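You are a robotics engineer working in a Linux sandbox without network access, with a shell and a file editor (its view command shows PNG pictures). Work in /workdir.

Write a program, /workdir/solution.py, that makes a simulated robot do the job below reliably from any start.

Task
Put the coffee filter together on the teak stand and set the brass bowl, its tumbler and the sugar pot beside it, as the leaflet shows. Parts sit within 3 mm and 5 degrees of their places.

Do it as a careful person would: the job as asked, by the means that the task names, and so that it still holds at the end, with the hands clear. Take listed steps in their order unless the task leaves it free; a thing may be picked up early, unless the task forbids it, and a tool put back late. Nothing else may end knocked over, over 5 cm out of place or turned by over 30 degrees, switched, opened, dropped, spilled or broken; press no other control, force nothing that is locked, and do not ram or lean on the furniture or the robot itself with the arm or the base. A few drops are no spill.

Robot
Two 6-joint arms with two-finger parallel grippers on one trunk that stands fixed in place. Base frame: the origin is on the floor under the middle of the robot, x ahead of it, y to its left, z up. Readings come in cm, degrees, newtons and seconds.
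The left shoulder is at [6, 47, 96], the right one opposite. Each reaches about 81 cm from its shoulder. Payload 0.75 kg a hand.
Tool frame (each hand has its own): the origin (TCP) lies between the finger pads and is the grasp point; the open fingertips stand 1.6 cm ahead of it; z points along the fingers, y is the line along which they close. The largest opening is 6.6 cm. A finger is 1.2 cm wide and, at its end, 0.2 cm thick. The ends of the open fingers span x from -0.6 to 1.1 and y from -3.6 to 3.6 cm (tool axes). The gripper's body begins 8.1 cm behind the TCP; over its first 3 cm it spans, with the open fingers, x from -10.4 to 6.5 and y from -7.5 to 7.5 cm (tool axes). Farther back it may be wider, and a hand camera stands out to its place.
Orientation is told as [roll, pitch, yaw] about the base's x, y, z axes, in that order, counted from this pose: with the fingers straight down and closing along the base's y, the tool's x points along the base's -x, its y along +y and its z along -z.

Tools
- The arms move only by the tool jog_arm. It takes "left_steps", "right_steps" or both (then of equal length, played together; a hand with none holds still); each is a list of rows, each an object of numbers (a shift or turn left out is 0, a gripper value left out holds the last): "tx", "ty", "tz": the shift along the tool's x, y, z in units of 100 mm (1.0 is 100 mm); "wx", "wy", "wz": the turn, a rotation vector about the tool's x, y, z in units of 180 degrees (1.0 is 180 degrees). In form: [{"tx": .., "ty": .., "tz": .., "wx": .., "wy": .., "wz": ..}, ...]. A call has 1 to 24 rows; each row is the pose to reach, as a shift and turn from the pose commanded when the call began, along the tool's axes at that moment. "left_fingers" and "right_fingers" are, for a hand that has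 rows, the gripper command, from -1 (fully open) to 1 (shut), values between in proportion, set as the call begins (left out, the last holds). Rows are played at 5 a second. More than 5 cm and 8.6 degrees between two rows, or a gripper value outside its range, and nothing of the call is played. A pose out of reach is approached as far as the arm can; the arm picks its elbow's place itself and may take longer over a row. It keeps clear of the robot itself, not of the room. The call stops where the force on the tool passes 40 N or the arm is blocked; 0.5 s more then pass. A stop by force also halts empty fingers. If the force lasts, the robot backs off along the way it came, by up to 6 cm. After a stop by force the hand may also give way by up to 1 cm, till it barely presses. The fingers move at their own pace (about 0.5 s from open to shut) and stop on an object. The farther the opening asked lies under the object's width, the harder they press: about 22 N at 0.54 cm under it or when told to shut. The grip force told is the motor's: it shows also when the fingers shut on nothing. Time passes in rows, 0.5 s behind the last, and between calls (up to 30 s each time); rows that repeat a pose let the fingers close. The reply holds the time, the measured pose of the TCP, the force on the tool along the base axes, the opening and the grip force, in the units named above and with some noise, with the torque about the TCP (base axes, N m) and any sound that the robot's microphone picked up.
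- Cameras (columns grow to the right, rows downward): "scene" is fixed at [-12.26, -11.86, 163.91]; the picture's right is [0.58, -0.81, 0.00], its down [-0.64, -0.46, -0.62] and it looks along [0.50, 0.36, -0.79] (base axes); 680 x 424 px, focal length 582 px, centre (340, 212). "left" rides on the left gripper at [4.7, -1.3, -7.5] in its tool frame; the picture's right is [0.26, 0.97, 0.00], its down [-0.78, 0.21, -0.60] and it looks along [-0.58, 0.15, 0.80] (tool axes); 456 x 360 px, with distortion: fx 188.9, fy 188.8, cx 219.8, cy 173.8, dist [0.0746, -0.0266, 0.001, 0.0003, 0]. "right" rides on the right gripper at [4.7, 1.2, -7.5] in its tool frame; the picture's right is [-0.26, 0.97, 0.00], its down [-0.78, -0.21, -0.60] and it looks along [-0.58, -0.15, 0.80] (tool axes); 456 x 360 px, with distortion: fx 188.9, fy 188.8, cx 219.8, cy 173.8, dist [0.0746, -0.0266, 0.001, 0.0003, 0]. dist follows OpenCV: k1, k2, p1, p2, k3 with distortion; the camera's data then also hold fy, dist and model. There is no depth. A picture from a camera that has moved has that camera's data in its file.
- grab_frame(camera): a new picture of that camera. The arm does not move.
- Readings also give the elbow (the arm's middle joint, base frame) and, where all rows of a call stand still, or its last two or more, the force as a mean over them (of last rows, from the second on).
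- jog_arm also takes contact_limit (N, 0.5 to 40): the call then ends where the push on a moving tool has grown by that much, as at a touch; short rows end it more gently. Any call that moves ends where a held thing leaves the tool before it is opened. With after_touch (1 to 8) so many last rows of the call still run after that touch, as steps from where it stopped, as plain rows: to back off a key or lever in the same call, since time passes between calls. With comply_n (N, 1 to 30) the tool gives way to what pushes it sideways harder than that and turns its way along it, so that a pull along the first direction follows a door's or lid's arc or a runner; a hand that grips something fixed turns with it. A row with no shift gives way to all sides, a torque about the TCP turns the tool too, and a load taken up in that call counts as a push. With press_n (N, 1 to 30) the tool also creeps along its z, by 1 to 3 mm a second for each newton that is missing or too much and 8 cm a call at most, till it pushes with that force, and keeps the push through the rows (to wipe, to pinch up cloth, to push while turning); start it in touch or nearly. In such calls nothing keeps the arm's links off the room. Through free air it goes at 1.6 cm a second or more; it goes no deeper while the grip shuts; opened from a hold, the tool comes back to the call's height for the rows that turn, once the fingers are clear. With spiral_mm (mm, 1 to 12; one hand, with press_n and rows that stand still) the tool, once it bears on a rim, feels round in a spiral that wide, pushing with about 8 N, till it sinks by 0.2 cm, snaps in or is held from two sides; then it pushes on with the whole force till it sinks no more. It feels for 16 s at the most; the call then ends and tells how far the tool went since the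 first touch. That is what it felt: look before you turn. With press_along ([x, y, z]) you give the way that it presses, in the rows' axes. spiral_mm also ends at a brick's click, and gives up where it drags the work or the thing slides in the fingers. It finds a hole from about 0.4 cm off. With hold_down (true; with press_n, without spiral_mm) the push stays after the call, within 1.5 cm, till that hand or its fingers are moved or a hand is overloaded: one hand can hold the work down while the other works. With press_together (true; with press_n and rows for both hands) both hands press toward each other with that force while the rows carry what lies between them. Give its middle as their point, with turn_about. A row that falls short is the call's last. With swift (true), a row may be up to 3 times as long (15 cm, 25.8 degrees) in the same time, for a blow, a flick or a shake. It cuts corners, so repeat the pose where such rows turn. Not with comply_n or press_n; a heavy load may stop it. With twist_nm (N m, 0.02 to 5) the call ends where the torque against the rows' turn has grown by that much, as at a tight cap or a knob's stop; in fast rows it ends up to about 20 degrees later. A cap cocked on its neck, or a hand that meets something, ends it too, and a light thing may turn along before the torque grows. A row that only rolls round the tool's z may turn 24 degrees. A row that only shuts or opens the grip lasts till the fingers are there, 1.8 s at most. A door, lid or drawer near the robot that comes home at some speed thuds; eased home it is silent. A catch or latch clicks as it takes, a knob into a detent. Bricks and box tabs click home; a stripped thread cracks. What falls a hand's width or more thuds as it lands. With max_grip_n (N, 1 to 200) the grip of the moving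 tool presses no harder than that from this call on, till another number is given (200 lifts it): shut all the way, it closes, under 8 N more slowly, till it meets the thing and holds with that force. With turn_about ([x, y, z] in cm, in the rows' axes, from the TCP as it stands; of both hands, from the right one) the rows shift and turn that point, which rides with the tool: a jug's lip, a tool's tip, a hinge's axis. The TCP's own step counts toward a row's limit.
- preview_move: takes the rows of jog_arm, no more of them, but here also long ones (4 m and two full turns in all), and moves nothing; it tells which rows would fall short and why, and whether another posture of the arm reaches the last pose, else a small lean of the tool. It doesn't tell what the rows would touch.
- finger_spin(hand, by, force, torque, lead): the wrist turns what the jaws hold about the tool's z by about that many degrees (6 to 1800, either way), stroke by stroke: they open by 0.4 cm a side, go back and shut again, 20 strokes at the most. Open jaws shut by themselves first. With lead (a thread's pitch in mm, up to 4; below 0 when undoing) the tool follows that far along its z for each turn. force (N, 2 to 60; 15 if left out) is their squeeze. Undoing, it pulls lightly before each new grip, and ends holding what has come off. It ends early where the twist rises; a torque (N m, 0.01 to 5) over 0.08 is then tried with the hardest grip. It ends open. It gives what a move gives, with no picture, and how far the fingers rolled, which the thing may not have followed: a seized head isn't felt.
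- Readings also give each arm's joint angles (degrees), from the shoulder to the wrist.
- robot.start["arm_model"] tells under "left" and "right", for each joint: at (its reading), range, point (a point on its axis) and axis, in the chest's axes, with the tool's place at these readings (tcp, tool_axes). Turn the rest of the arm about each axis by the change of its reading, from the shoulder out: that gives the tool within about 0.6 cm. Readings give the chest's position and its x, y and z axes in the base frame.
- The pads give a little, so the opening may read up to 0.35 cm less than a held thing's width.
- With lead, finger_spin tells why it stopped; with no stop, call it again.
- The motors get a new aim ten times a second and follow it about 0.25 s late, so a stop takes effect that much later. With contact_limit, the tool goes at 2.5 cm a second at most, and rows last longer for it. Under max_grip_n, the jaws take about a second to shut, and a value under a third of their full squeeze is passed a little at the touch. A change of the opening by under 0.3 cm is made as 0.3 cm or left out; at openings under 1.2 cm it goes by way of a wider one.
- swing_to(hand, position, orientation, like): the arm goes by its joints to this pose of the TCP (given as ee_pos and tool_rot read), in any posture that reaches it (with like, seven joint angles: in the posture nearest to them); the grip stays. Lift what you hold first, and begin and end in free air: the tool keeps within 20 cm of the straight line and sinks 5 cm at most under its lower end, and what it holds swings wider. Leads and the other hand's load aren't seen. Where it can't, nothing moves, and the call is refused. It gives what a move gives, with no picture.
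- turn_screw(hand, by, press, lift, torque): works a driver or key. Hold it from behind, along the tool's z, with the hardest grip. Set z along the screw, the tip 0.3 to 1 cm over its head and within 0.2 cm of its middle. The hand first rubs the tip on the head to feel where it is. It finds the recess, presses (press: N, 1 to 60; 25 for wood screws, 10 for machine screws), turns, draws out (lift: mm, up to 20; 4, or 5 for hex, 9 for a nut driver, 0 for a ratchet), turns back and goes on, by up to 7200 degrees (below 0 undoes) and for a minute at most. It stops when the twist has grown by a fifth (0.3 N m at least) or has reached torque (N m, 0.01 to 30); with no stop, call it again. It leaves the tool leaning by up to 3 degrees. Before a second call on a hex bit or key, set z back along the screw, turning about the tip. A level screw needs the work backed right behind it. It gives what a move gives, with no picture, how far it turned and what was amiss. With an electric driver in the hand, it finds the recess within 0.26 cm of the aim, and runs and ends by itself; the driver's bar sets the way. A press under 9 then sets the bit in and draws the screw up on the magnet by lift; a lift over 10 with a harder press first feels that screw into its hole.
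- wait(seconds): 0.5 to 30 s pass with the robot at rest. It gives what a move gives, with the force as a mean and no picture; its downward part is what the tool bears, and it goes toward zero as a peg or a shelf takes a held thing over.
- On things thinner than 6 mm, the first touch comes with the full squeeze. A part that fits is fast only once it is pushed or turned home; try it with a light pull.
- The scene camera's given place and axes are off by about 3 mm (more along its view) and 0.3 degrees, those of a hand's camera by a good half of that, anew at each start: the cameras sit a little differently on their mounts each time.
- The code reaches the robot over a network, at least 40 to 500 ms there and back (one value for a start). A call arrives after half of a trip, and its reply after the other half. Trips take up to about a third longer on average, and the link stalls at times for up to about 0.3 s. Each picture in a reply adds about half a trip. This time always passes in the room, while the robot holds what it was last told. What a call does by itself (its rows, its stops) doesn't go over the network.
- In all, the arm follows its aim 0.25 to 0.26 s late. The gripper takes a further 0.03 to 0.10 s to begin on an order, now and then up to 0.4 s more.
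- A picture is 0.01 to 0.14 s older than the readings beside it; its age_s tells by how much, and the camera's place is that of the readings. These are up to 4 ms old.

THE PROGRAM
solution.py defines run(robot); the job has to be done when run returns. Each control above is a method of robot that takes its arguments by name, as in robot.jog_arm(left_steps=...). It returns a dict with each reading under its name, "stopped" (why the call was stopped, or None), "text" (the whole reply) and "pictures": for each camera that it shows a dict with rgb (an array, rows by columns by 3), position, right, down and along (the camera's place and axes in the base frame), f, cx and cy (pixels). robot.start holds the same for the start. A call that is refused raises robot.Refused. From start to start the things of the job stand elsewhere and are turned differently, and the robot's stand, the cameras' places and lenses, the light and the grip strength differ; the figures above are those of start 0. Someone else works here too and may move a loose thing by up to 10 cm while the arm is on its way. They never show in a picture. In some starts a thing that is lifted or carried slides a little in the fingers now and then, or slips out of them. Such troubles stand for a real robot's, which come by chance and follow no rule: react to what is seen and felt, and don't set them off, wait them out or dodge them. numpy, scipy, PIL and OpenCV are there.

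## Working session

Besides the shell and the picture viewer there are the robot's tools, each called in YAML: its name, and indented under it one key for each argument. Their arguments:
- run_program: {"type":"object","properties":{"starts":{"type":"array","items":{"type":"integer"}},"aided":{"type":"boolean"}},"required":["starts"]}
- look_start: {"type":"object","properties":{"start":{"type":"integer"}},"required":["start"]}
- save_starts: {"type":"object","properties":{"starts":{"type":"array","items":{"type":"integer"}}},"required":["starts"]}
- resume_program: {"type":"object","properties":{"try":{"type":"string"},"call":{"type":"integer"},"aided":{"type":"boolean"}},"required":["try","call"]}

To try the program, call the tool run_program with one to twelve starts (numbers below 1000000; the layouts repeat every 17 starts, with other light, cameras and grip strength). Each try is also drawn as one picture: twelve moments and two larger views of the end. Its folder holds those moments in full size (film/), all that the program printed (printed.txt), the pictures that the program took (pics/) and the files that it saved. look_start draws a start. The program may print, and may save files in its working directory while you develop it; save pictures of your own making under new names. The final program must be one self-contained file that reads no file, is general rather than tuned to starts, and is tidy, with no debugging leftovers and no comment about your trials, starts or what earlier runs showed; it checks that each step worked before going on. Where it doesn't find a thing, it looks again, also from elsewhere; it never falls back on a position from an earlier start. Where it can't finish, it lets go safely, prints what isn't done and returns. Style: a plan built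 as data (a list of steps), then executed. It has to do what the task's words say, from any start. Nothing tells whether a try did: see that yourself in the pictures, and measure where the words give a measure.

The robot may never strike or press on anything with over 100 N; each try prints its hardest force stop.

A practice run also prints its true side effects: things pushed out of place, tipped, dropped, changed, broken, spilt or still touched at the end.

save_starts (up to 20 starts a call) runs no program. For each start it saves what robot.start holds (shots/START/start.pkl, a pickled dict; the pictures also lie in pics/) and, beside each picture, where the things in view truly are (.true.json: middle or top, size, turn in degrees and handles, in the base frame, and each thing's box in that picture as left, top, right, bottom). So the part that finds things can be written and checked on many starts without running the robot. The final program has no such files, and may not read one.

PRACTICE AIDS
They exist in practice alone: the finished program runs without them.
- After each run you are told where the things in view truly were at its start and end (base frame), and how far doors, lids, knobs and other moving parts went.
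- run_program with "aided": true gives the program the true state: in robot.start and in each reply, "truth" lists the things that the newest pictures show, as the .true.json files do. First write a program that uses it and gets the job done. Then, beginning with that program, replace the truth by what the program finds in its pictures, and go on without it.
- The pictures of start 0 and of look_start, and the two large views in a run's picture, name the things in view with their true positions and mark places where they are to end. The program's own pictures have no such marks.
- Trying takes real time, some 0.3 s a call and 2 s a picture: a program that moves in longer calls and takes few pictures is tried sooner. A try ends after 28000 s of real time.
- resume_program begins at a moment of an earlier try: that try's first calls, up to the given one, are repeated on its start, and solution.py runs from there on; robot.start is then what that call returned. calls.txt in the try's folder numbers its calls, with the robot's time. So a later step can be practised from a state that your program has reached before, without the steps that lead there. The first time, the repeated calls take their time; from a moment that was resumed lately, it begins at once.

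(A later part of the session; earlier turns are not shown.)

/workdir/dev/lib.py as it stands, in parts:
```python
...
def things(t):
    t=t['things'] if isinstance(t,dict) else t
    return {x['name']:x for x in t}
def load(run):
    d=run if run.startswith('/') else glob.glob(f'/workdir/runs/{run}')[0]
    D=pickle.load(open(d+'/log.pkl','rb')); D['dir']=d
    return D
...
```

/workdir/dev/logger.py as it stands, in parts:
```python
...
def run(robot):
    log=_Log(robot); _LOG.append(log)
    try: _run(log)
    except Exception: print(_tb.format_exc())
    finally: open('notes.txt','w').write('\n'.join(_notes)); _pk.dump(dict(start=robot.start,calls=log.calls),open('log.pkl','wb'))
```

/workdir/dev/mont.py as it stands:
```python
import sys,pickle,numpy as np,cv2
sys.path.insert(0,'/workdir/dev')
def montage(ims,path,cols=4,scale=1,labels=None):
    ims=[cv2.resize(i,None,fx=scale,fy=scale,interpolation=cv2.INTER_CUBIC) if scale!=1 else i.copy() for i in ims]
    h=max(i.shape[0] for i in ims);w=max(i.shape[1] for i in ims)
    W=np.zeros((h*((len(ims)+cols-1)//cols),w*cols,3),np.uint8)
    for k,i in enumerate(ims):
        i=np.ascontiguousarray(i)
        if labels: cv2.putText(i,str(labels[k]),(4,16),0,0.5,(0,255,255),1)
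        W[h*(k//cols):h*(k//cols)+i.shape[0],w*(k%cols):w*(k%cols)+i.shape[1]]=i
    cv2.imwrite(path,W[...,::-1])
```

```bash
cd /workdir/dev; export OMP_NUM_THREADS=1 OPENBLAS_NUM_THREADS=1; grep -H -E "SLID|SETBACK|aside|slide\?" ../runs/019_*/notes.txt | sed 's/.*019_start//; s/notes.txt//' | cut -c1-130 | head -50; python - <<'E'
from lib import *
for run in ('019_start115','016_start106'):
    D=load(run); last=None
    for i,(n,kw,r) in enumerate(D['calls'],1):
        t=things(r.get('truth') or []).get('leaflet')
        if t and (t['centre'],t['yaw'])!=last:
            last=(t['centre'],t['yaw']); print(run,i,last)
E
```

```text
109/:106    slide? 0.65192527 86 [ 1.   -0.01  3.4 ] 0.36
109/:106    slide? 0.65255564 86 [ 1.   -0.01  3.41] 0.31
109/:106    slide? 0.66038775 87 [ 0.99 -0.01  3.42] 0.25
109/:106    slide? 0.2851569 92 [1.53 0.01 4.48] 5.77
109/:106    slide? 0.20443128 98 [ 1.53 -0.01  6.4 ] 0.67
109/:106    slide? 0.24018554 100 [1.51 0.04 7.21] 3.1
109/:139    slide? 0.56428313 146 [1.32 2.84 3.44] 0.55
109/:139    slide? 0.5967885 144 [1.32 2.84 3.45] 0.48
109/:139    slide? 0.23708507 182 [1.64 0.6  5.26] 22.82
109/:139    slide? 0.20435646 178 [1.19 0.56 5.35] 22.13
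109/:139    slide? 0.20466158 227 [0.95 0.98 6.17] 24.11
109/:139    slide? 0.1543301 176 [ 2.71 -3.86  5.18] 64.75
109/:139    slide? 0.21036893 211 [ 2.99 -3.41  4.79] 74.77
109/:139    slide? 0.24800318 236 [ 1.03 -4.09  4.52] 82.21
11/:116    slide? 0.6511129 78 [ 0.82 -0.01  3.22] 0.33
11/:116    slide? 0.6351942 79 [ 0.82 -0.01  3.25] 0.35
11/:116    slide? 0.63535416 79 [ 0.82 -0.01  3.29] 0.43
11/:116    slide? 0.31699088 91 [ 1.29 -0.02  4.21] 3.81
11/:116    slide? 0.25561908 97 [1.49 0.04 6.21] 3.35
11/:116    slide? 0.30333897 102 [1.49 0.11 6.98] 2.6
11/:147 SETBACK the right arm was stopped: stopped in row 4 (right hand): the held thing left the tool; the commanded pose is now 
110/:161    slide? 0.6228853 156 [1.11 2.8  3.56] 3.26
110/:161    slide? 0.6441499 156 [1.12 2.8  3.57] 3.19
110/:161    slide? 0.1940019 175 [1.93 1.15 5.98] 19.17
110/:161    slide? 0.226112 182 [1.86 1.15 5.83] 20.53
110/:161    slide? 0.24645448 240 [ 3.51 -0.08  5.6 ] 46.21
110/:161    slide? 0.30317056 241 [ 3.53 -0.12  5.6 ] 47.65
110/:161    slide? 0.1328829 233 [ 1.91 -3.02  5.92] 65.18
110/:161    slide? 0.1478059 197 [ 1.45 -3.96  5.52] 76.22
110/:163    slide? 0.6004515 156 [1.11 2.8  3.57] 2.96
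110/:163    slide? 0.5940226 154 [1.11 2.81 3.57] 2.89
110/:163    slide? 0.5966285 155 [1.11 2.81 3.57] 2.91
110/:163    slide? 0.27540177 174 [0.68 0.8  5.71] 22.27
110/:163    slide? 0.16468313 208 [ 1.52 -1.68  7.19] 44.71
110/:163    slide? 0.18847032 232 [ 1.82 -1.69  6.49] 49.34
110/:163    slide? 0.2297332 239 [ 2.66 -2.1   5.25] 61.32
110/:163    slide? 0.1583757 198 [ 1.91 -3.79  5.41] 74.7
110/:165    slide? 0.66510165 156 [1.11 2.8  3.56] 3.08
110/:165    slide? 0.6624785 154 [1.12 2.8  3.57] 3.09
110/:165    slide? 0.66582423 155 [1.11 2.8  3.57] 3.09
110/:165    slide? 0.24355835 173 [0.89 0.73 5.47] 22.56
110/:165    slide? 0.11675385 198 [ 1.86 -1.91  6.  ] 44.51
110/:165    slide? 0.3121084 240 [ 1.87 -2.65  4.72] 63.5
110/:165    slide? 0.28364733 244 [ 1.9  -2.62  4.81] 63.82
110/:165    slide? 0.17416765 193 [ 2.94 -3.23  4.84] 71.91
110/:169    slide? 0.6200831 154 [1.12 2.8  3.58] 3.02
110/:169    slide? 0.6335446 154 [1.11 2.8  3.58] 3.04
110/:169    slide? 0.20933567 175 [2.68 2.07 5.3 ] 16.04
110/:169    slide? 0.2731057 174 [0.78 0.8  5.69] 22.78
110/:169    slide? 0.116593204 205 [ 2.22 -1.57  6.48] 42.31
019_start115 2 ([44.6, 63.8, 89.3], -91.0)
016_start106 4 ([39.5, 48.7, 89.3], -89.0)
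```

```bash
cd /workdir && wc -l src/*.py dev/*.py && cat src/1_geometry.py src/2_things.py
```

```text
   112 src/1_geometry.py
   177 src/2_things.py
   180 src/3_vision.py
    92 src/4_search.py
   218 src/5_arm.py
   154 src/6_planning.py
   207 src/7_workplace.py
   126 src/8_handling.py
   180 src/9_job.py
    20 dev/a5.py
    19 dev/a6.py
    64 dev/base.py
    56 dev/bench.py
    16 dev/c1.py
    67 dev/calib.py
    25 dev/collect.py
    11 dev/crop.py
    31 dev/e1.py
    14 dev/e2.py
    18 dev/e3.py
    25 dev/e4.py
    14 dev/e5.py
     4 dev/ed.py
    16 dev/ev.py
    29 dev/f1.py
    48 dev/f2.py
    13 dev/g1.py
    38 dev/g2.py
    22 dev/g3.py
    56 dev/g4.py
    12 dev/g5.py
    11 dev/g6.py
    22 dev/g7.py
    27 dev/h1.py
    45 dev/lib.py
    22 dev/logger.py
     7 dev/m7.py
    15 dev/m8.py
    11 dev/mont.py
    15 dev/off.py
    12 dev/p1.py
    16 dev/p2.py
    38 dev/rp.py
    20 dev/slides.py
    13 dev/t1.py
     6 dev/t2.py
    32 dev/t3.py
    10 dev/t4.py
     8 dev/t5.py
    16 dev/t6.py
    18 dev/t7.py
    14 dev/t8.py
     7 dev/tr.py
    73 dev/vis0.py
    11 dev/x1.py
    20 dev/x2.py
    15 dev/z1.py
  2568 total
"""Put the coffee filter together on its stand and set bowl, tumbler and sugar pot beside it.

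The stand is the reference for everything: each picture of it tells where the camera, and so
the soft arm, truly is.  Parts are found by colour and outline, measured by fitting their edges,
measured again in the hand, and lowered into their seats in small corrected moves.
Lengths are in cm, angles in degrees, places in the base frame.
"""
import itertools
from collections import Counter, namedtuple
from contextlib import suppress
from functools import partial

import cv2
import numpy as np
from scipy.linalg import block_diag
from scipy.ndimage import gaussian_filter1d
from scipy.spatial.transform import Rotation

TABLE = 76.0
WIDE_OPEN = 6.6
HOVER = 5.5
HEADROOM = 3.5
FINGERTIP = 1.6
UP = np.array([0.0, 0.0, 1.0])
FINGERS_DOWN = np.diag([-1.0, 1.0, -1.0])


class Trouble(Exception):
    """Something did not work out; the step may be tried again."""


# ---------------------------------------------------------------------------------- geometry

def turn(degrees):
    """Rotation matrices of rotation vectors."""
    flat = Rotation.from_rotvec(np.radians(degrees).reshape(-1, 3))
    return flat.as_matrix().reshape(np.shape(degrees) + (3,))


def angles(rotation):
    """Rotation vectors of rotation matrices."""
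    flat = Rotation.from_matrix(rotation.reshape(-1, 3, 3))
    return np.degrees(flat.as_rotvec()).reshape(rotation.shape[:-1])


def frame(place, rotation=np.eye(3)):
    matrix = np.zeros(np.broadcast_shapes(np.shape(place)[:-1], rotation.shape[:-2]) + (4, 4))
    matrix[..., :3, :3], matrix[..., :3, 3], matrix[..., 3, 3] = rotation, place, 1
    return matrix


def nudge(step):
    """The frame of a shift and a rotation vector."""
    return frame(step[..., :3], turn(step[..., 3:6]))


def step_of(matrix):
    return np.concatenate([matrix[..., :3, 3], angles(matrix[..., :3, :3])], -1)


def inverse(matrix):
    return np.linalg.inv(matrix)


def carry(matrix, points):
    """Points of a frame, told in the frame around it."""
    return points @ np.swapaxes(matrix[..., :3, :3], -1, -2) + matrix[..., None, :3, 3]


def tool_frame(pose):
    """The frame of [x, y, z, roll, pitch, yaw], as the robot counts these."""
    pose = np.asarray(pose, float)
    flat = Rotation.from_euler('xyz', pose[..., 3:].reshape(-1, 3), degrees=True)
    return frame(pose[..., :3], flat.as_matrix().reshape(pose.shape[:-1] + (3, 3)) @ FINGERS_DOWN)


def tool_pose(matrix):
    rotation = Rotation.from_matrix(matrix[:3, :3] @ FINGERS_DOWN)
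    return np.r_[matrix[:3, 3], rotation.as_euler('xyz', degrees=True)]


def length(vectors):
    return np.linalg.norm(vectors, axis=-1)


def unit(vectors):
    return vectors / (length(vectors)[..., None] + 1e-12)


def tilt_of(matrix):
    return np.degrees(np.arccos(np.clip(matrix[2, 2], -1, 1)))


def raised(poses, height):
    return poses + np.multiply.outer(height, [0, 0, 1, 0, 0, 0])


def bearing(vectors):
    return np.degrees(np.arctan2(vectors[..., 1], vectors[..., 0]))


def flat_on_table(matrix):
    return frame(np.r_[matrix[:2, 3], TABLE], turn(UP * bearing(matrix[:3, 0])))


def ring(radius, z, count=72, centre=(0, 0)):
    """A closed anticlockwise polygon."""
    angle = np.linspace(0, 2 * np.pi, count + 1)
    return np.c_[centre[0] + radius * np.cos(angle), centre[1] + radius * np.sin(angle),
                 np.full(count + 1, z)]


# ------------------------------------------------------------------------------------ things
# A shape tells its edges as seen from an eye: pairs of a polyline and a sign, which is 1 where
# the side to the left of the line is the brighter one, -1 where it is darker, 0 if unknown.
# Its discs, as (radius, height), hide what lies behind them.

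class Stand:
    name = 'teak stand'
    corner = half_depth, half_width, height = 5.0, 14.0, 1.8
    recesses = {'left': (9.6, 3.1), 'middle': (0.0, 3.58), 'right': (-9.6, 2.78)}
    discs, floor = np.zeros((0, 2)), np.inf

    def edges(self, eye):
        corners = np.array([[-1, -1, 1], [1, -1, 1], [1, 1, 1], [-1, 1, 1]]) * self.corner
        sides = [(np.linspace(start, end, int(2.2 * length(end - start))), 1)
                 for start, end in zip(corners, np.roll(corners, -1, 0))]
        return sides + [(ring(radius, self.height - 0.05, 60, (0, y)), -1)
                        for y, radius in self.recesses.values()]


class Grip:
    """How a part is held: by its outside, knob or wall, which is `width` wide, at a height on
    the part and `depth` behind the fingertips, the hand leaning by no more than `lean`.

    Fingers that are rolled by `roll` touch a wall under its lip too.
    """
    PLAY = {'outside': [0.25, 0.04, 0.25, 0.4, 2, 0.4], 'knob': [0.2, 0.05, 0.2, 1.2, 2, 1.2],
            'wall': [0.25, 0.15, 0.25, 3, 3, 2]}

    def __init__(self, kind, width, height, depth=FINGERTIP, roll=0, lean=40):
        self.kind, self.width, self.height = kind, width, height
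        self.depth, self.roll, self.lean = depth, roll, lean
        self.contact, self.play = np.array([0.28, 0, FINGERTIP - depth]), self.PLAY[kind]
        lip = depth / 4 if kind == 'wall' else 0
        self.gape, self.slack = np.minimum(width + lip + np.array([2.0, 1.1]), WIDE_OPEN)

    def fits(self, opening):
        return -min(0.4, self.width / 2) < opening - self.width < 0.4

    def slides(self, hold, down):
        """The frames that a part may pass through on its way out of the fingers.

        A pinched wall swings round as its lip nears the fingertips, until it hangs by the lip.
        """
        down = unit(down * [1, 0, 1])
        if self.kind != 'wall':
            return frame(np.outer(np.arange(0.7, 3.6, 0.7), down)) @ hold
        left = np.r_[np.arange(self.depth - 0.7, 1, -0.7), 0.8, 0.45, 0.25, 0.12, 0.02]
        swing = np.degrees(np.arctan(0.45 / left) - np.arctan(0.45 / self.depth))
        swing = turn(np.outer(swing, np.cross([0, np.sign(hold[1, 3]), 0], down)))
        lips = self.contact + np.outer(self.depth - left, down)
        return frame(lips, swing) @ frame(-self.contact) @ hold

    def before_fingers(self, points, side):
        """For points of a part held on this side of the TCP: which finger can't hide them."""
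        if self.kind == 'wall':
            return np.tile([side > 0, side < 0], (len(points), 1))
        return np.tile((points[:, 2:] > self.height) | (self.kind == 'outside'), 2)


class Part:
    """A turned part, which is recognised where its likeness is at least `sure`.

    `profile` lists (radius, height) and `rings` (radius, height, bead, sign), where a bead is the
    radius of a rolled edge, negative for its inner outline.  One sees in down to `floor`.
    """

    def __init__(self, name, colour, sure, grips, profile, rings, floor=np.inf):
        self.name, self.colour, self.sure, self.grips = name, colour, sure, grips
        self.profile, self.rings, self.floor = np.array(profile, float), rings, floor
        self.radius, self.height = self.profile.max(0)
        self.hull = np.vstack([ring(radius, z, 8) for radius, z in profile])
        self.discs = np.vstack([np.linspace(low, high, 2 + int(high[1] - low[1]))
                                for low, high in zip(profile, profile[1:])])

    def clearance(self, grip):
        """How far the hand must rise from a grip to be clear of the part."""
        return self.height - grip.height + grip.depth + 0.8

    def tipped(self, tilt, axis):
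        """The part's frame when it is tilted about a level axis and just touches the level 0."""
        cos, sin = np.cos(np.radians(tilt)), np.sin(np.radians(tilt))
        return frame(UP * (self.profile @ [sin, -cos]).max(), turn(tilt * np.asarray(axis)))

    def edges(self, eye):
        lines = []
        for radius, z, bead, sign in self.rings:
            line = ring(radius, z, int(12 + 22 * radius))
            outward = np.cross(np.cross(UP, line), eye - line)
            lines.append((line + bead * unit(outward), sign))
        return lines


class Fingers:
    """The two fingers at an opening, in the tool's frame."""
    discs, floor = np.zeros((0, 2)), np.inf
    outline = np.array([[[1.9, 2.225, -3.4], [0.845, 0.263, 1.6]],
                        [[0.8, 0.024, 1.6], [-0.2, 0.024, 1.6]],
                        [[-0.103, 0.012, 1.6], [-2.555, 0.664, -5.4]],
                        [[0.027, 0.254, -0.8], [-1.445, 0.645, -5.0]]])
    blade = np.array([[0.82, 0, 1.6], [0.85, 0.26, 1.6], [-0.15, 0, 1.6], [-0.15, 0.26, 1.6],
                      [2.2, 0.6, -5], [2.25, 2.85, -5], [-2.7, 0.7, -5.8], [-2.7, 2.9, -5.8]])
    root = np.array([[x, y, z] for y in (0, 2.9) for x, z in (
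        (2.3, -4.4), (2.9, -5.2), (2.9, -6.2), (-1.3, -5.8), (-1.3, -8.5), (2, -8))])

    def __init__(self, opening):
        self.opening = opening

    def on_side(self, points, side):
        return (points + [0, self.opening / 2, 0]) * [1, side, 1]

    def edges(self, eye):
        return [(np.linspace(*self.on_side(edge, side), count)[2:-1], -side) for side in (-1, 1)
                for edge, count in zip(self.outline, (30, 16, 30, 20))]

    def hulls(self, side):
        return [self.on_side(hull, side) for hull in (self.blade, self.root)]


class Body:
    """A shape at a pose that is known to within a spread of shifts, and of turns about a pivot."""

    def __init__(self, shape, pose, spread, pivot=None):
        self.shape, self.pose, self.spread, self.pivot = shape, pose, spread, pivot

    @property
    def place(self):
        return self.pose[:3, 3]

    def moved(self, step):
        pivot = self.place if self.pivot is None else self.pivot
        return frame(pivot) @ nudge(step) @ frame(-pivot) @ self.pose


class Load(Body):
    """A part in the hand, in the tool's frame; `match` tells how well it showed there at first."""

    def __init__(self, shape, grip, hold):
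        super().__init__(shape, hold, grip.play, grip.contact)
        self.grip, self.grasped, self.match = grip, hold, 1.0


STAND = Stand()
LOWER_POT = Part('lower pot', 'steel', 0.6, [Grip('outside', 5.8, 4.6)],
                 profile=[(2.9, 0), (2.9, 6.0)],
                 rings=[(2.82, 5.92, 0.06, 1), (2.67, 5.92, -0.06, -1), (2.88, 0.08, 0, 1)])
UPPER_POT = Part('upper pot', 'dark', 0.6, [Grip('outside', 5.8, 5.8)],
                 profile=[(2.5, 0), (2.5, 1.0), (2.9, 1.01), (2.9, 7.2)],
                 rings=[(2.82, 7.15, 0.06, 1), (2.66, 7.15, -0.06, -1)], floor=2.5)
PLUNGER = Part('plunger', 'steel', 0.8, [Grip('knob', 1.2, 3.4, depth=1.1)],
               profile=[(2.45, 0), (2.45, 0.25), (0.2, 0.26), (0.2, 2.8), (0.6, 2.81), (0.6, 3.95)],
               rings=[(2.41, 0.25, 0.05, 1), (0.56, 3.95, 0, 1)])
LID = Part('lid', 'steel', 0.7, [Grip('knob', 1.7, 2.2, depth=0.5)],
           profile=[(3.17, 0), (3.1, 1.15), (0.85, 1.5), (0.85, 2.7)],
           rings=[(3.03, 1.12, 0.05, 1), (3.1, 0.22, 0.08, 1)])
BOWL = Part('brass bowl', 'brass', 0.6, [Grip('wall', 0.55, 3.9, depth=2.55, roll=14, lean=30)],
            profile=[(3.35, 0), (3.95, 3.8), (4.4, 3.81), (4.4, 4.0)],
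            rings=[(4.4, 4.0, 0, 1), (3.86, 3.97, 0, 0), (3.4, 0.1, 0, 0)])
TUMBLER = Part('brass tumbler', 'brass', 0.6, [Grip('wall', 0.5, 7.3, depth=3.6, roll=6, lean=15),
                                               Grip('wall', 0.55, 7.3, depth=2.1, roll=12)],
               profile=[(2.05, 0), (2.8, 7.2), (3.2, 7.21), (3.2, 7.4)],
               rings=[(3.2, 7.4, 0, 1), (2.73, 7.38, 0, 0), (2.05, 0.04, 0, 0)])
SUGAR_POT = Part('sugar pot', 'white', 0.8, [Grip('outside', 5.2, 3.1)],
                 profile=[(2.6, 0), (2.6, 4.2)],
                 rings=[(2.5, 4.12, 0.1, 1), (2.59, 0.08, 0, 1)])

# Each step sets a part into a recess of the stand, or onto the `seat` that stands in that recess.
# Its foot ends `level` above the table and is guided for the last `depth` of the way down.
Step = namedtuple('Step', 'part recess seat level depth')
PLAN = [Step(LOWER_POT, 'left', None, level=1.0, depth=0.8),
        Step(UPPER_POT, 'left', LOWER_POT, level=6.0, depth=1.0),
        Step(PLUNGER, 'left', UPPER_POT, level=9.0, depth=4.2),
        Step(LID, 'left', UPPER_POT, level=12.25, depth=0.95),
        Step(BOWL, 'middle', None, level=1.0, depth=0.8),
        Step(TUMBLER, 'middle', BOWL, level=1.4, depth=0.0),
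        Step(SUGAR_POT, 'right', None, level=1.0, depth=0.8)]
```

```bash
cd /workdir && cat src/3_vision.py src/4_search.py
```

```text
# ------------------------------------------------------------------------------------ vision

class Picture:
    """A picture with its lens; `pose` is the best knowledge of where it was taken from."""

    def __init__(self, data):
        self.rgb = data['rgb'].astype(np.float32)
        self.tone = cv2.GaussianBlur(np.sqrt(self.rgb + 4), (0, 0), 0.6)
        axes = np.array([data['right'], data['down'], data['along']]).T
        self.pose = frame(data['position'], Rotation.from_matrix(axes).as_matrix())
        self.focal = np.array([data['f'], data.get('fy', data['f'])])
        self.centre = np.array([data['cx'], data['cy']])
        self.distortion = data.get('dist', np.zeros(5))
        self.clear = np.zeros(self.rgb.shape[:2] + (2,), np.uint8)
        self.clear[3:-3, 3:-3] = 1

    def pixels(self, points):
        """Where points of the camera's frame show."""
        k1, k2, p1, p2 = self.distortion[:4]
        x, y = np.moveaxis(points[..., :2] / np.maximum(points[..., 2:], 0.05), -1, 0)
        r2 = np.minimum(x * x + y * y, 2.6)
        gain = 1 + k1 * r2 + k2 * r2 * r2
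        x, y = np.clip(x, -9, 9), np.clip(y, -9, 9)
        return self.centre + self.focal * np.stack(
            [x * gain + 2 * p1 * x * y + p2 * (r2 + 2 * x * x),
             y * gain + 2 * p2 * x * y + p1 * (r2 + 2 * y * y)], -1)

    def hide(self, corners, finger):
        """Marks a convex piece of a finger, given in the camera's frame, as blocking the view."""
        lines = np.linspace(corners[:, None], corners[None], 8).reshape(-1, 3)
        lines = lines[lines[:, 2] > 0.3]
        hull = cv2.convexHull(self.pixels(lines).round().astype(np.int32))
        mask = self.clear[..., finger].copy()
        cv2.fillConvexPoly(mask, hull, 0)
        self.clear[..., finger] = cv2.polylines(mask, [hull], True, 0, 7)

    def shows(self, pixels, before=False):
        """Which pixels show the room, or else a finger that the thing looked for lies before."""
        middle = np.array(self.rgb.shape[1::-1]) / 2
        return ((np.abs(pixels - middle) < middle - 3).all(-1)
                & ((sample(self.clear, pixels, cv2.INTER_NEAREST) > 0) | before).all(-1))


def sample(image, pixels, mode=cv2.INTER_LINEAR):
    return cv2.remap(image, pixels.astype(np.float32), None, mode)


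def covered(points, eye, shape, margin):
    """Which points the shape hides from the eye, all in the shape's frame."""
    radius, z = shape.discs.T
    rise = eye[2] - points[:, 2:]
    share = (z - points[:, 2:]) / np.where(np.abs(rise) < 1e-6, 1e-6, rise)
    crossing = points[:, None, :2] + share[..., None] * (eye - points)[:, None, :2]
    beyond = length(crossing) - radius
    between = (z > points[:, 2:] + 0.3) & (share > 0) & (share < 1)
    looks_in = (points[:, 2] > shape.floor) & ~(between & (beyond > -0.3)).any(1)
    return (between & (beyond < margin)).any(1) & ~looks_in


class EdgeFit:
    """Moves a shape until its edges lie on those of a picture.

    `view` maps a stack of parameter vectors to the shape's frames as the camera sees them, and
    `blockers` lists other shapes with such a frame.  A `held` shape is partly before the fingers.
    Afterwards `count` tells how many edge points show and `match` how well they fit, from 0 to 1.
    """

    def __init__(self, picture, shape, view, blockers=(), held=None):
        self.picture, self.shape, self.view = picture, shape, view
        self.blockers, self.held = blockers, held
        self.match, self.count = 0.0, 0

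    @property
    def refuted(self):
        """Enough of the shape should show, but it doesn't."""
        return self.count > 30 and self.match < 0.4

    def linearise(self, values, root):
        """Lists the visible edge points and how each moves across its edge with the values."""
        views = self.view(np.vstack([values, values + 1e-3 * root.T]))
        eye = inverse(views[0])[:3, 3]
        lines = self.shape.edges(eye)
        points = np.vstack([line[:-1] for line, _ in lines])
        ahead = np.vstack([line[:-1] + 0.01 * np.diff(line, axis=0) for line, _ in lines])
        signs = np.concatenate([np.full(len(line) - 1, sign) for line, sign in lines])
        before = (self.held.grip.before_fingers(points, self.held.place[1]) if self.held
                  else np.zeros((len(points), 2), bool))
        seen = carry(views, points)
        pixels = self.picture.pixels(seen)
        along = self.picture.pixels(carry(views[0], ahead)) - pixels[0]
        normals = unit(along[:, ::-1] * [1, -1])
        slopes = ((pixels[1:] - pixels[0]) * normals).sum(-1).T / 1e-3
        shown = ((seen[0, :, 2] > 0.5 * length(seen[0])) & self.picture.shows(pixels[:1], before)[0]
                 & ~covered(points, eye, self.shape, -0.03))
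        for other, view in self.blockers:
            back = inverse(view)
            shown &= ~covered(carry(back, seen[0]), back[:3, 3], other, 0.2)
        self.at, self.normals, self.slopes, self.signs, self.before = (
            column[shown] for column in (pixels[0], normals, slopes, signs, before))

    def contrast(self, reach):
        """The edge strength at half-pixel offsets across each edge point."""
        offsets = np.arange(-reach - 0.75, reach + 0.76, 0.5)
        across = self.at[:, None] + offsets[:, None] * self.normals[:, None]
        sideways = 1.2 * self.normals[:, None, ::-1] * [1, -1]
        tone = sum(sample(self.picture.tone, across + k * sideways, cv2.INTER_CUBIC)
                   for k in (-1, 0, 1))
        slope = (tone[:, 3:] - tone[:, :-3]) / 4.5
        usable = self.picture.shows((across[:, 3:] + across[:, :-3]) / 2, self.before[:, None])
        usable &= self.signs[:, None] * slope[..., 1] >= 0
        return offsets[:-3] + 0.75, length(slope) * usable

    def search(self, scale, start):
        """Samples ever narrower clouds of changes for the one with the most edge under it."""
        reach = 3 * scale * np.percentile(length(self.slopes), 90)
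        _, weights, axes = np.linalg.svd(self.slopes, full_matrices=False)
        axes = axes[scale * weights > 0.15 * np.sqrt(len(self.at))]
        if reach < 3 or not len(axes):
            return 0
        offsets, strength = self.contrast(int(min(reach, 45)) + 2)
        strength = strength / (strength + 0.5)
        slopes, rows = self.slopes @ axes.T, np.arange(len(self.at))
        mean, cloud = np.zeros(len(axes)), np.eye(len(axes)) * scale ** 2
        random = np.random.default_rng(0)
        for _ in range(8):
            blur = np.sqrt(np.median(((slopes @ cloud) * slopes).sum(1)))
            smooth = gaussian_filter1d(strength, max(0.5, 0.5 * blur), axis=1)
            trials = random.multivariate_normal(mean, cloud, 2000)
            columns = np.clip(((trials @ slopes.T - offsets[0]) * 2).round(), 0, len(offsets) - 1)
            scores = smooth[rows, columns.astype(int)].sum(1)
            costs = 0.3 * (length(start + trials @ axes) / max(scale, 1)) ** 2
            best = trials[np.argsort(costs - scores)[:60]]
            mean, cloud = best.mean(0), 1.3 * np.atleast_2d(np.cov(best.T))
        return mean @ axes

    def refine(self, reach, start):
        """A robust least-squares step towards the nearest edges."""
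        offsets, strength = self.contrast(reach + 0.5)
        rows, last = np.arange(len(strength)), len(offsets) - 2
        peak = np.clip((strength * np.exp(-0.5 * (offsets / reach) ** 2)).argmax(1), 1, last)
        for _ in range(2):
            before, here, after = (strength[rows, peak + k] for k in (-1, 0, 1))
            peak = np.clip(peak + (after > here) - (before > here), 1, last)
        before, here, after = (strength[rows, peak + k] for k in (-1, 0, 1))
        trust = (here >= np.maximum(np.maximum(before, after), 0.15)) * here / (here + 0.4)
        bend = np.minimum(before - 2 * here + after, -1e-6)
        found = offsets[peak] + 0.25 * (before - after) / bend
        change = np.zeros(len(start))
        for _ in range(5):
            misses = found - self.slopes @ change
            weights = trust * np.clip(1 - (misses / reach) ** 2, 0, 1) ** 2 / 0.7 ** 2
            self.information = self.slopes.T @ (weights[:, None] * self.slopes) + np.eye(len(start))
            change = np.linalg.solve(self.information, self.slopes.T @ (weights * found) - start)
        self.support = trust * (np.abs(misses) < 1)
        return change

    def solve(self, values, covariance):
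        """The best values and their covariance, looked for near first and then farther off."""
        variances, axes = np.linalg.eigh(covariance)
        root = (axes * np.sqrt(np.abs(variances)))[:, variances > 1e-10]
        best, result = -np.inf, (values, covariance)
        for scales in ((0.3,), (1, 0.3), (2.5, 0.8, 0.3)):
            moved = np.zeros(root.shape[1])
            for stage, size in ([(self.search, scale) for scale in scales]
                                + [(self.refine, reach) for reach in (2.5, 2, 1.5, 1.5)]):
                self.linearise(values + root @ moved, root)
                if len(self.at) < 12:
                    break
                moved += stage(size, moved)
            else:
                score = (self.support - 0.3).sum() - 0.2 * moved @ moved
                if score > best:
                    best, self.count = score, len(self.at)
                    self.match = self.support.sum() / (self.count + 5)
                    result = values + root @ moved, root @ np.linalg.solve(self.information, root.T)
            if self.count < 30:
                break
        return result


def ramp(values, low, high):
    return np.clip((values - low) / (high - low), 0, 1)


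class TopView:
    """A picture laid flat on a level plane over the table, with its colours told apart."""
    per_cm = 3
    grid = np.moveaxis(np.mgrid[12:80:1 / per_cm, -50:62:1 / per_cm], 0, -1)

    def __init__(self, picture, height):
        self.picture = picture
        seen = carry(inverse(picture.pose), self.points(height))
        self.pixels = picture.pixels(seen).astype(np.float32)
        self.known = (picture.shows(self.pixels) & (seen[..., 2] > 0.5 * length(seen))).astype(np.float32)
        rgb = sample(cv2.GaussianBlur(picture.rgb, (0, 0), 0.7), self.pixels)
        red, green, blue = np.moveaxis(rgb, -1, 0)
        warmth = (red - blue) / (np.maximum(red, blue) + 3)
        hue = (green - blue) / np.maximum(red - blue, 2)
        wood = (warmth > 0.3) & (hue < 0.35) & (self.known > 0)
        light = green / (np.median(red[wood]) if wood.any() else 80)
        grey = ramp(np.abs(warmth + 0.07), 0.4, 0.25)
        self.colours = {
            'teak': ramp(warmth, 0.12, 0.25) * ramp(warmth, 0.85, 0.7)
            * ramp(hue, 0.27, 0.38) * ramp(hue, 0.72, 0.6),
            'brass': ramp(warmth, 0.6, 0.78) * ramp(hue, 0.3, 0.42),
            'steel': grey * ramp(light, 0.2, 0.4),
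            'dark': ramp(light, 0.4, 0.2) * ramp(warmth, 0.6, 0.4),
            'white': grey * ramp(light, 0.9, 1.5)}

    @classmethod
    def points(cls, height):
        return np.dstack([cls.grid, np.full(cls.grid.shape[:2], TABLE + height)])

    def offsets(self, reach):
        count = int(reach * self.per_cm)
        return np.mgrid[-count:count + 1, -count:count + 1] / self.per_cm

    def mean(self, values, region):
        """The mean over a region round every place; what isn't seen counts as zero."""
        return cv2.filter2D((values * self.known).astype(np.float32), -1,
                            (region / region.sum()).astype(np.float32),
                            borderType=cv2.BORDER_CONSTANT)

    def shifted(self, layer, offset):
        matrix = np.c_[np.eye(2), -offset[::-1] * self.per_cm]
        return cv2.warpAffine(layer, matrix, layer.shape[1::-1])

    def rim(self, radius):
        """How much brighter it is inside a circle round every place than outside, from -1 to 1."""
        tone, total = np.log(self.picture.rgb[..., 1] + 12), 0
        for direction in ring(1, 0, 24)[:-1, :2]:
            inner, outer = (sample(tone, self.shifted(self.pixels, direction * (radius + gap)))
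                            for gap in (-0.17, 0.17))
            total += np.tanh((inner - outer) / 0.25) * self.shifted(self.known, direction * radius)
        return total / 24


def stand_guesses(picture):
    """Poses of the stand that the teak colour suggests, the likeliest first."""
    view = TopView(picture, STAND.height)
    teak, (x, y) = view.colours['teak'], view.offsets(18)
    guesses = []
    for yaw in range(-90, 90, 5):
        cos, sin = np.cos(np.radians(yaw)), np.sin(np.radians(yaw))
        beyond = np.maximum(np.abs(cos * x + sin * y) - STAND.half_depth,
                            np.abs(cos * y - sin * x) - STAND.half_width)
        score = (view.mean(teak - 0.3, beyond < 0)
                 - view.mean(teak - 0.3, (beyond > 0.5) & (beyond < 3)))
        best = np.unravel_index(score.argmax(), score.shape)
        guesses.append((score[best], frame(np.r_[view.grid[best], TABLE], turn(UP * yaw))))
    return sorted(guesses, key=lambda guess: -guess[0])


def likeness(picture, part, level):
    """How much every place looks like the part standing at a level, and how much is in view."""
    height = part.rings[0][1]
    rims = [radius + bead for radius, z, bead, _ in part.rings if abs(z - height) < 0.3]
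    radius = rims[0]
    view = TopView(picture, level + height)
    distance = np.hypot(*view.offsets(radius + 2))
    colour = view.colours[part.colour]
    score = np.mean([sign * view.rim(size) for size, sign in zip(rims, (1, -1))], 0)
    score += 0.6 * view.mean(colour - 0.5, distance < rims[-1] - 0.25)
    if part.colour != 'dark':
        score -= 0.3 * view.mean(colour, (distance > radius + 0.4) & (distance < radius + 1.2))
    if part is LID:
        knob = TopView(picture, level + part.height - 0.4)
        score += 0.4 * (knob.mean(knob.colours['dark'], distance < 0.7)
                        - 0.5 * knob.mean(1, distance < 0.7))
    return cv2.dilate(score.astype(np.float32), None), view.mean(1, distance < radius + 0.5)
```

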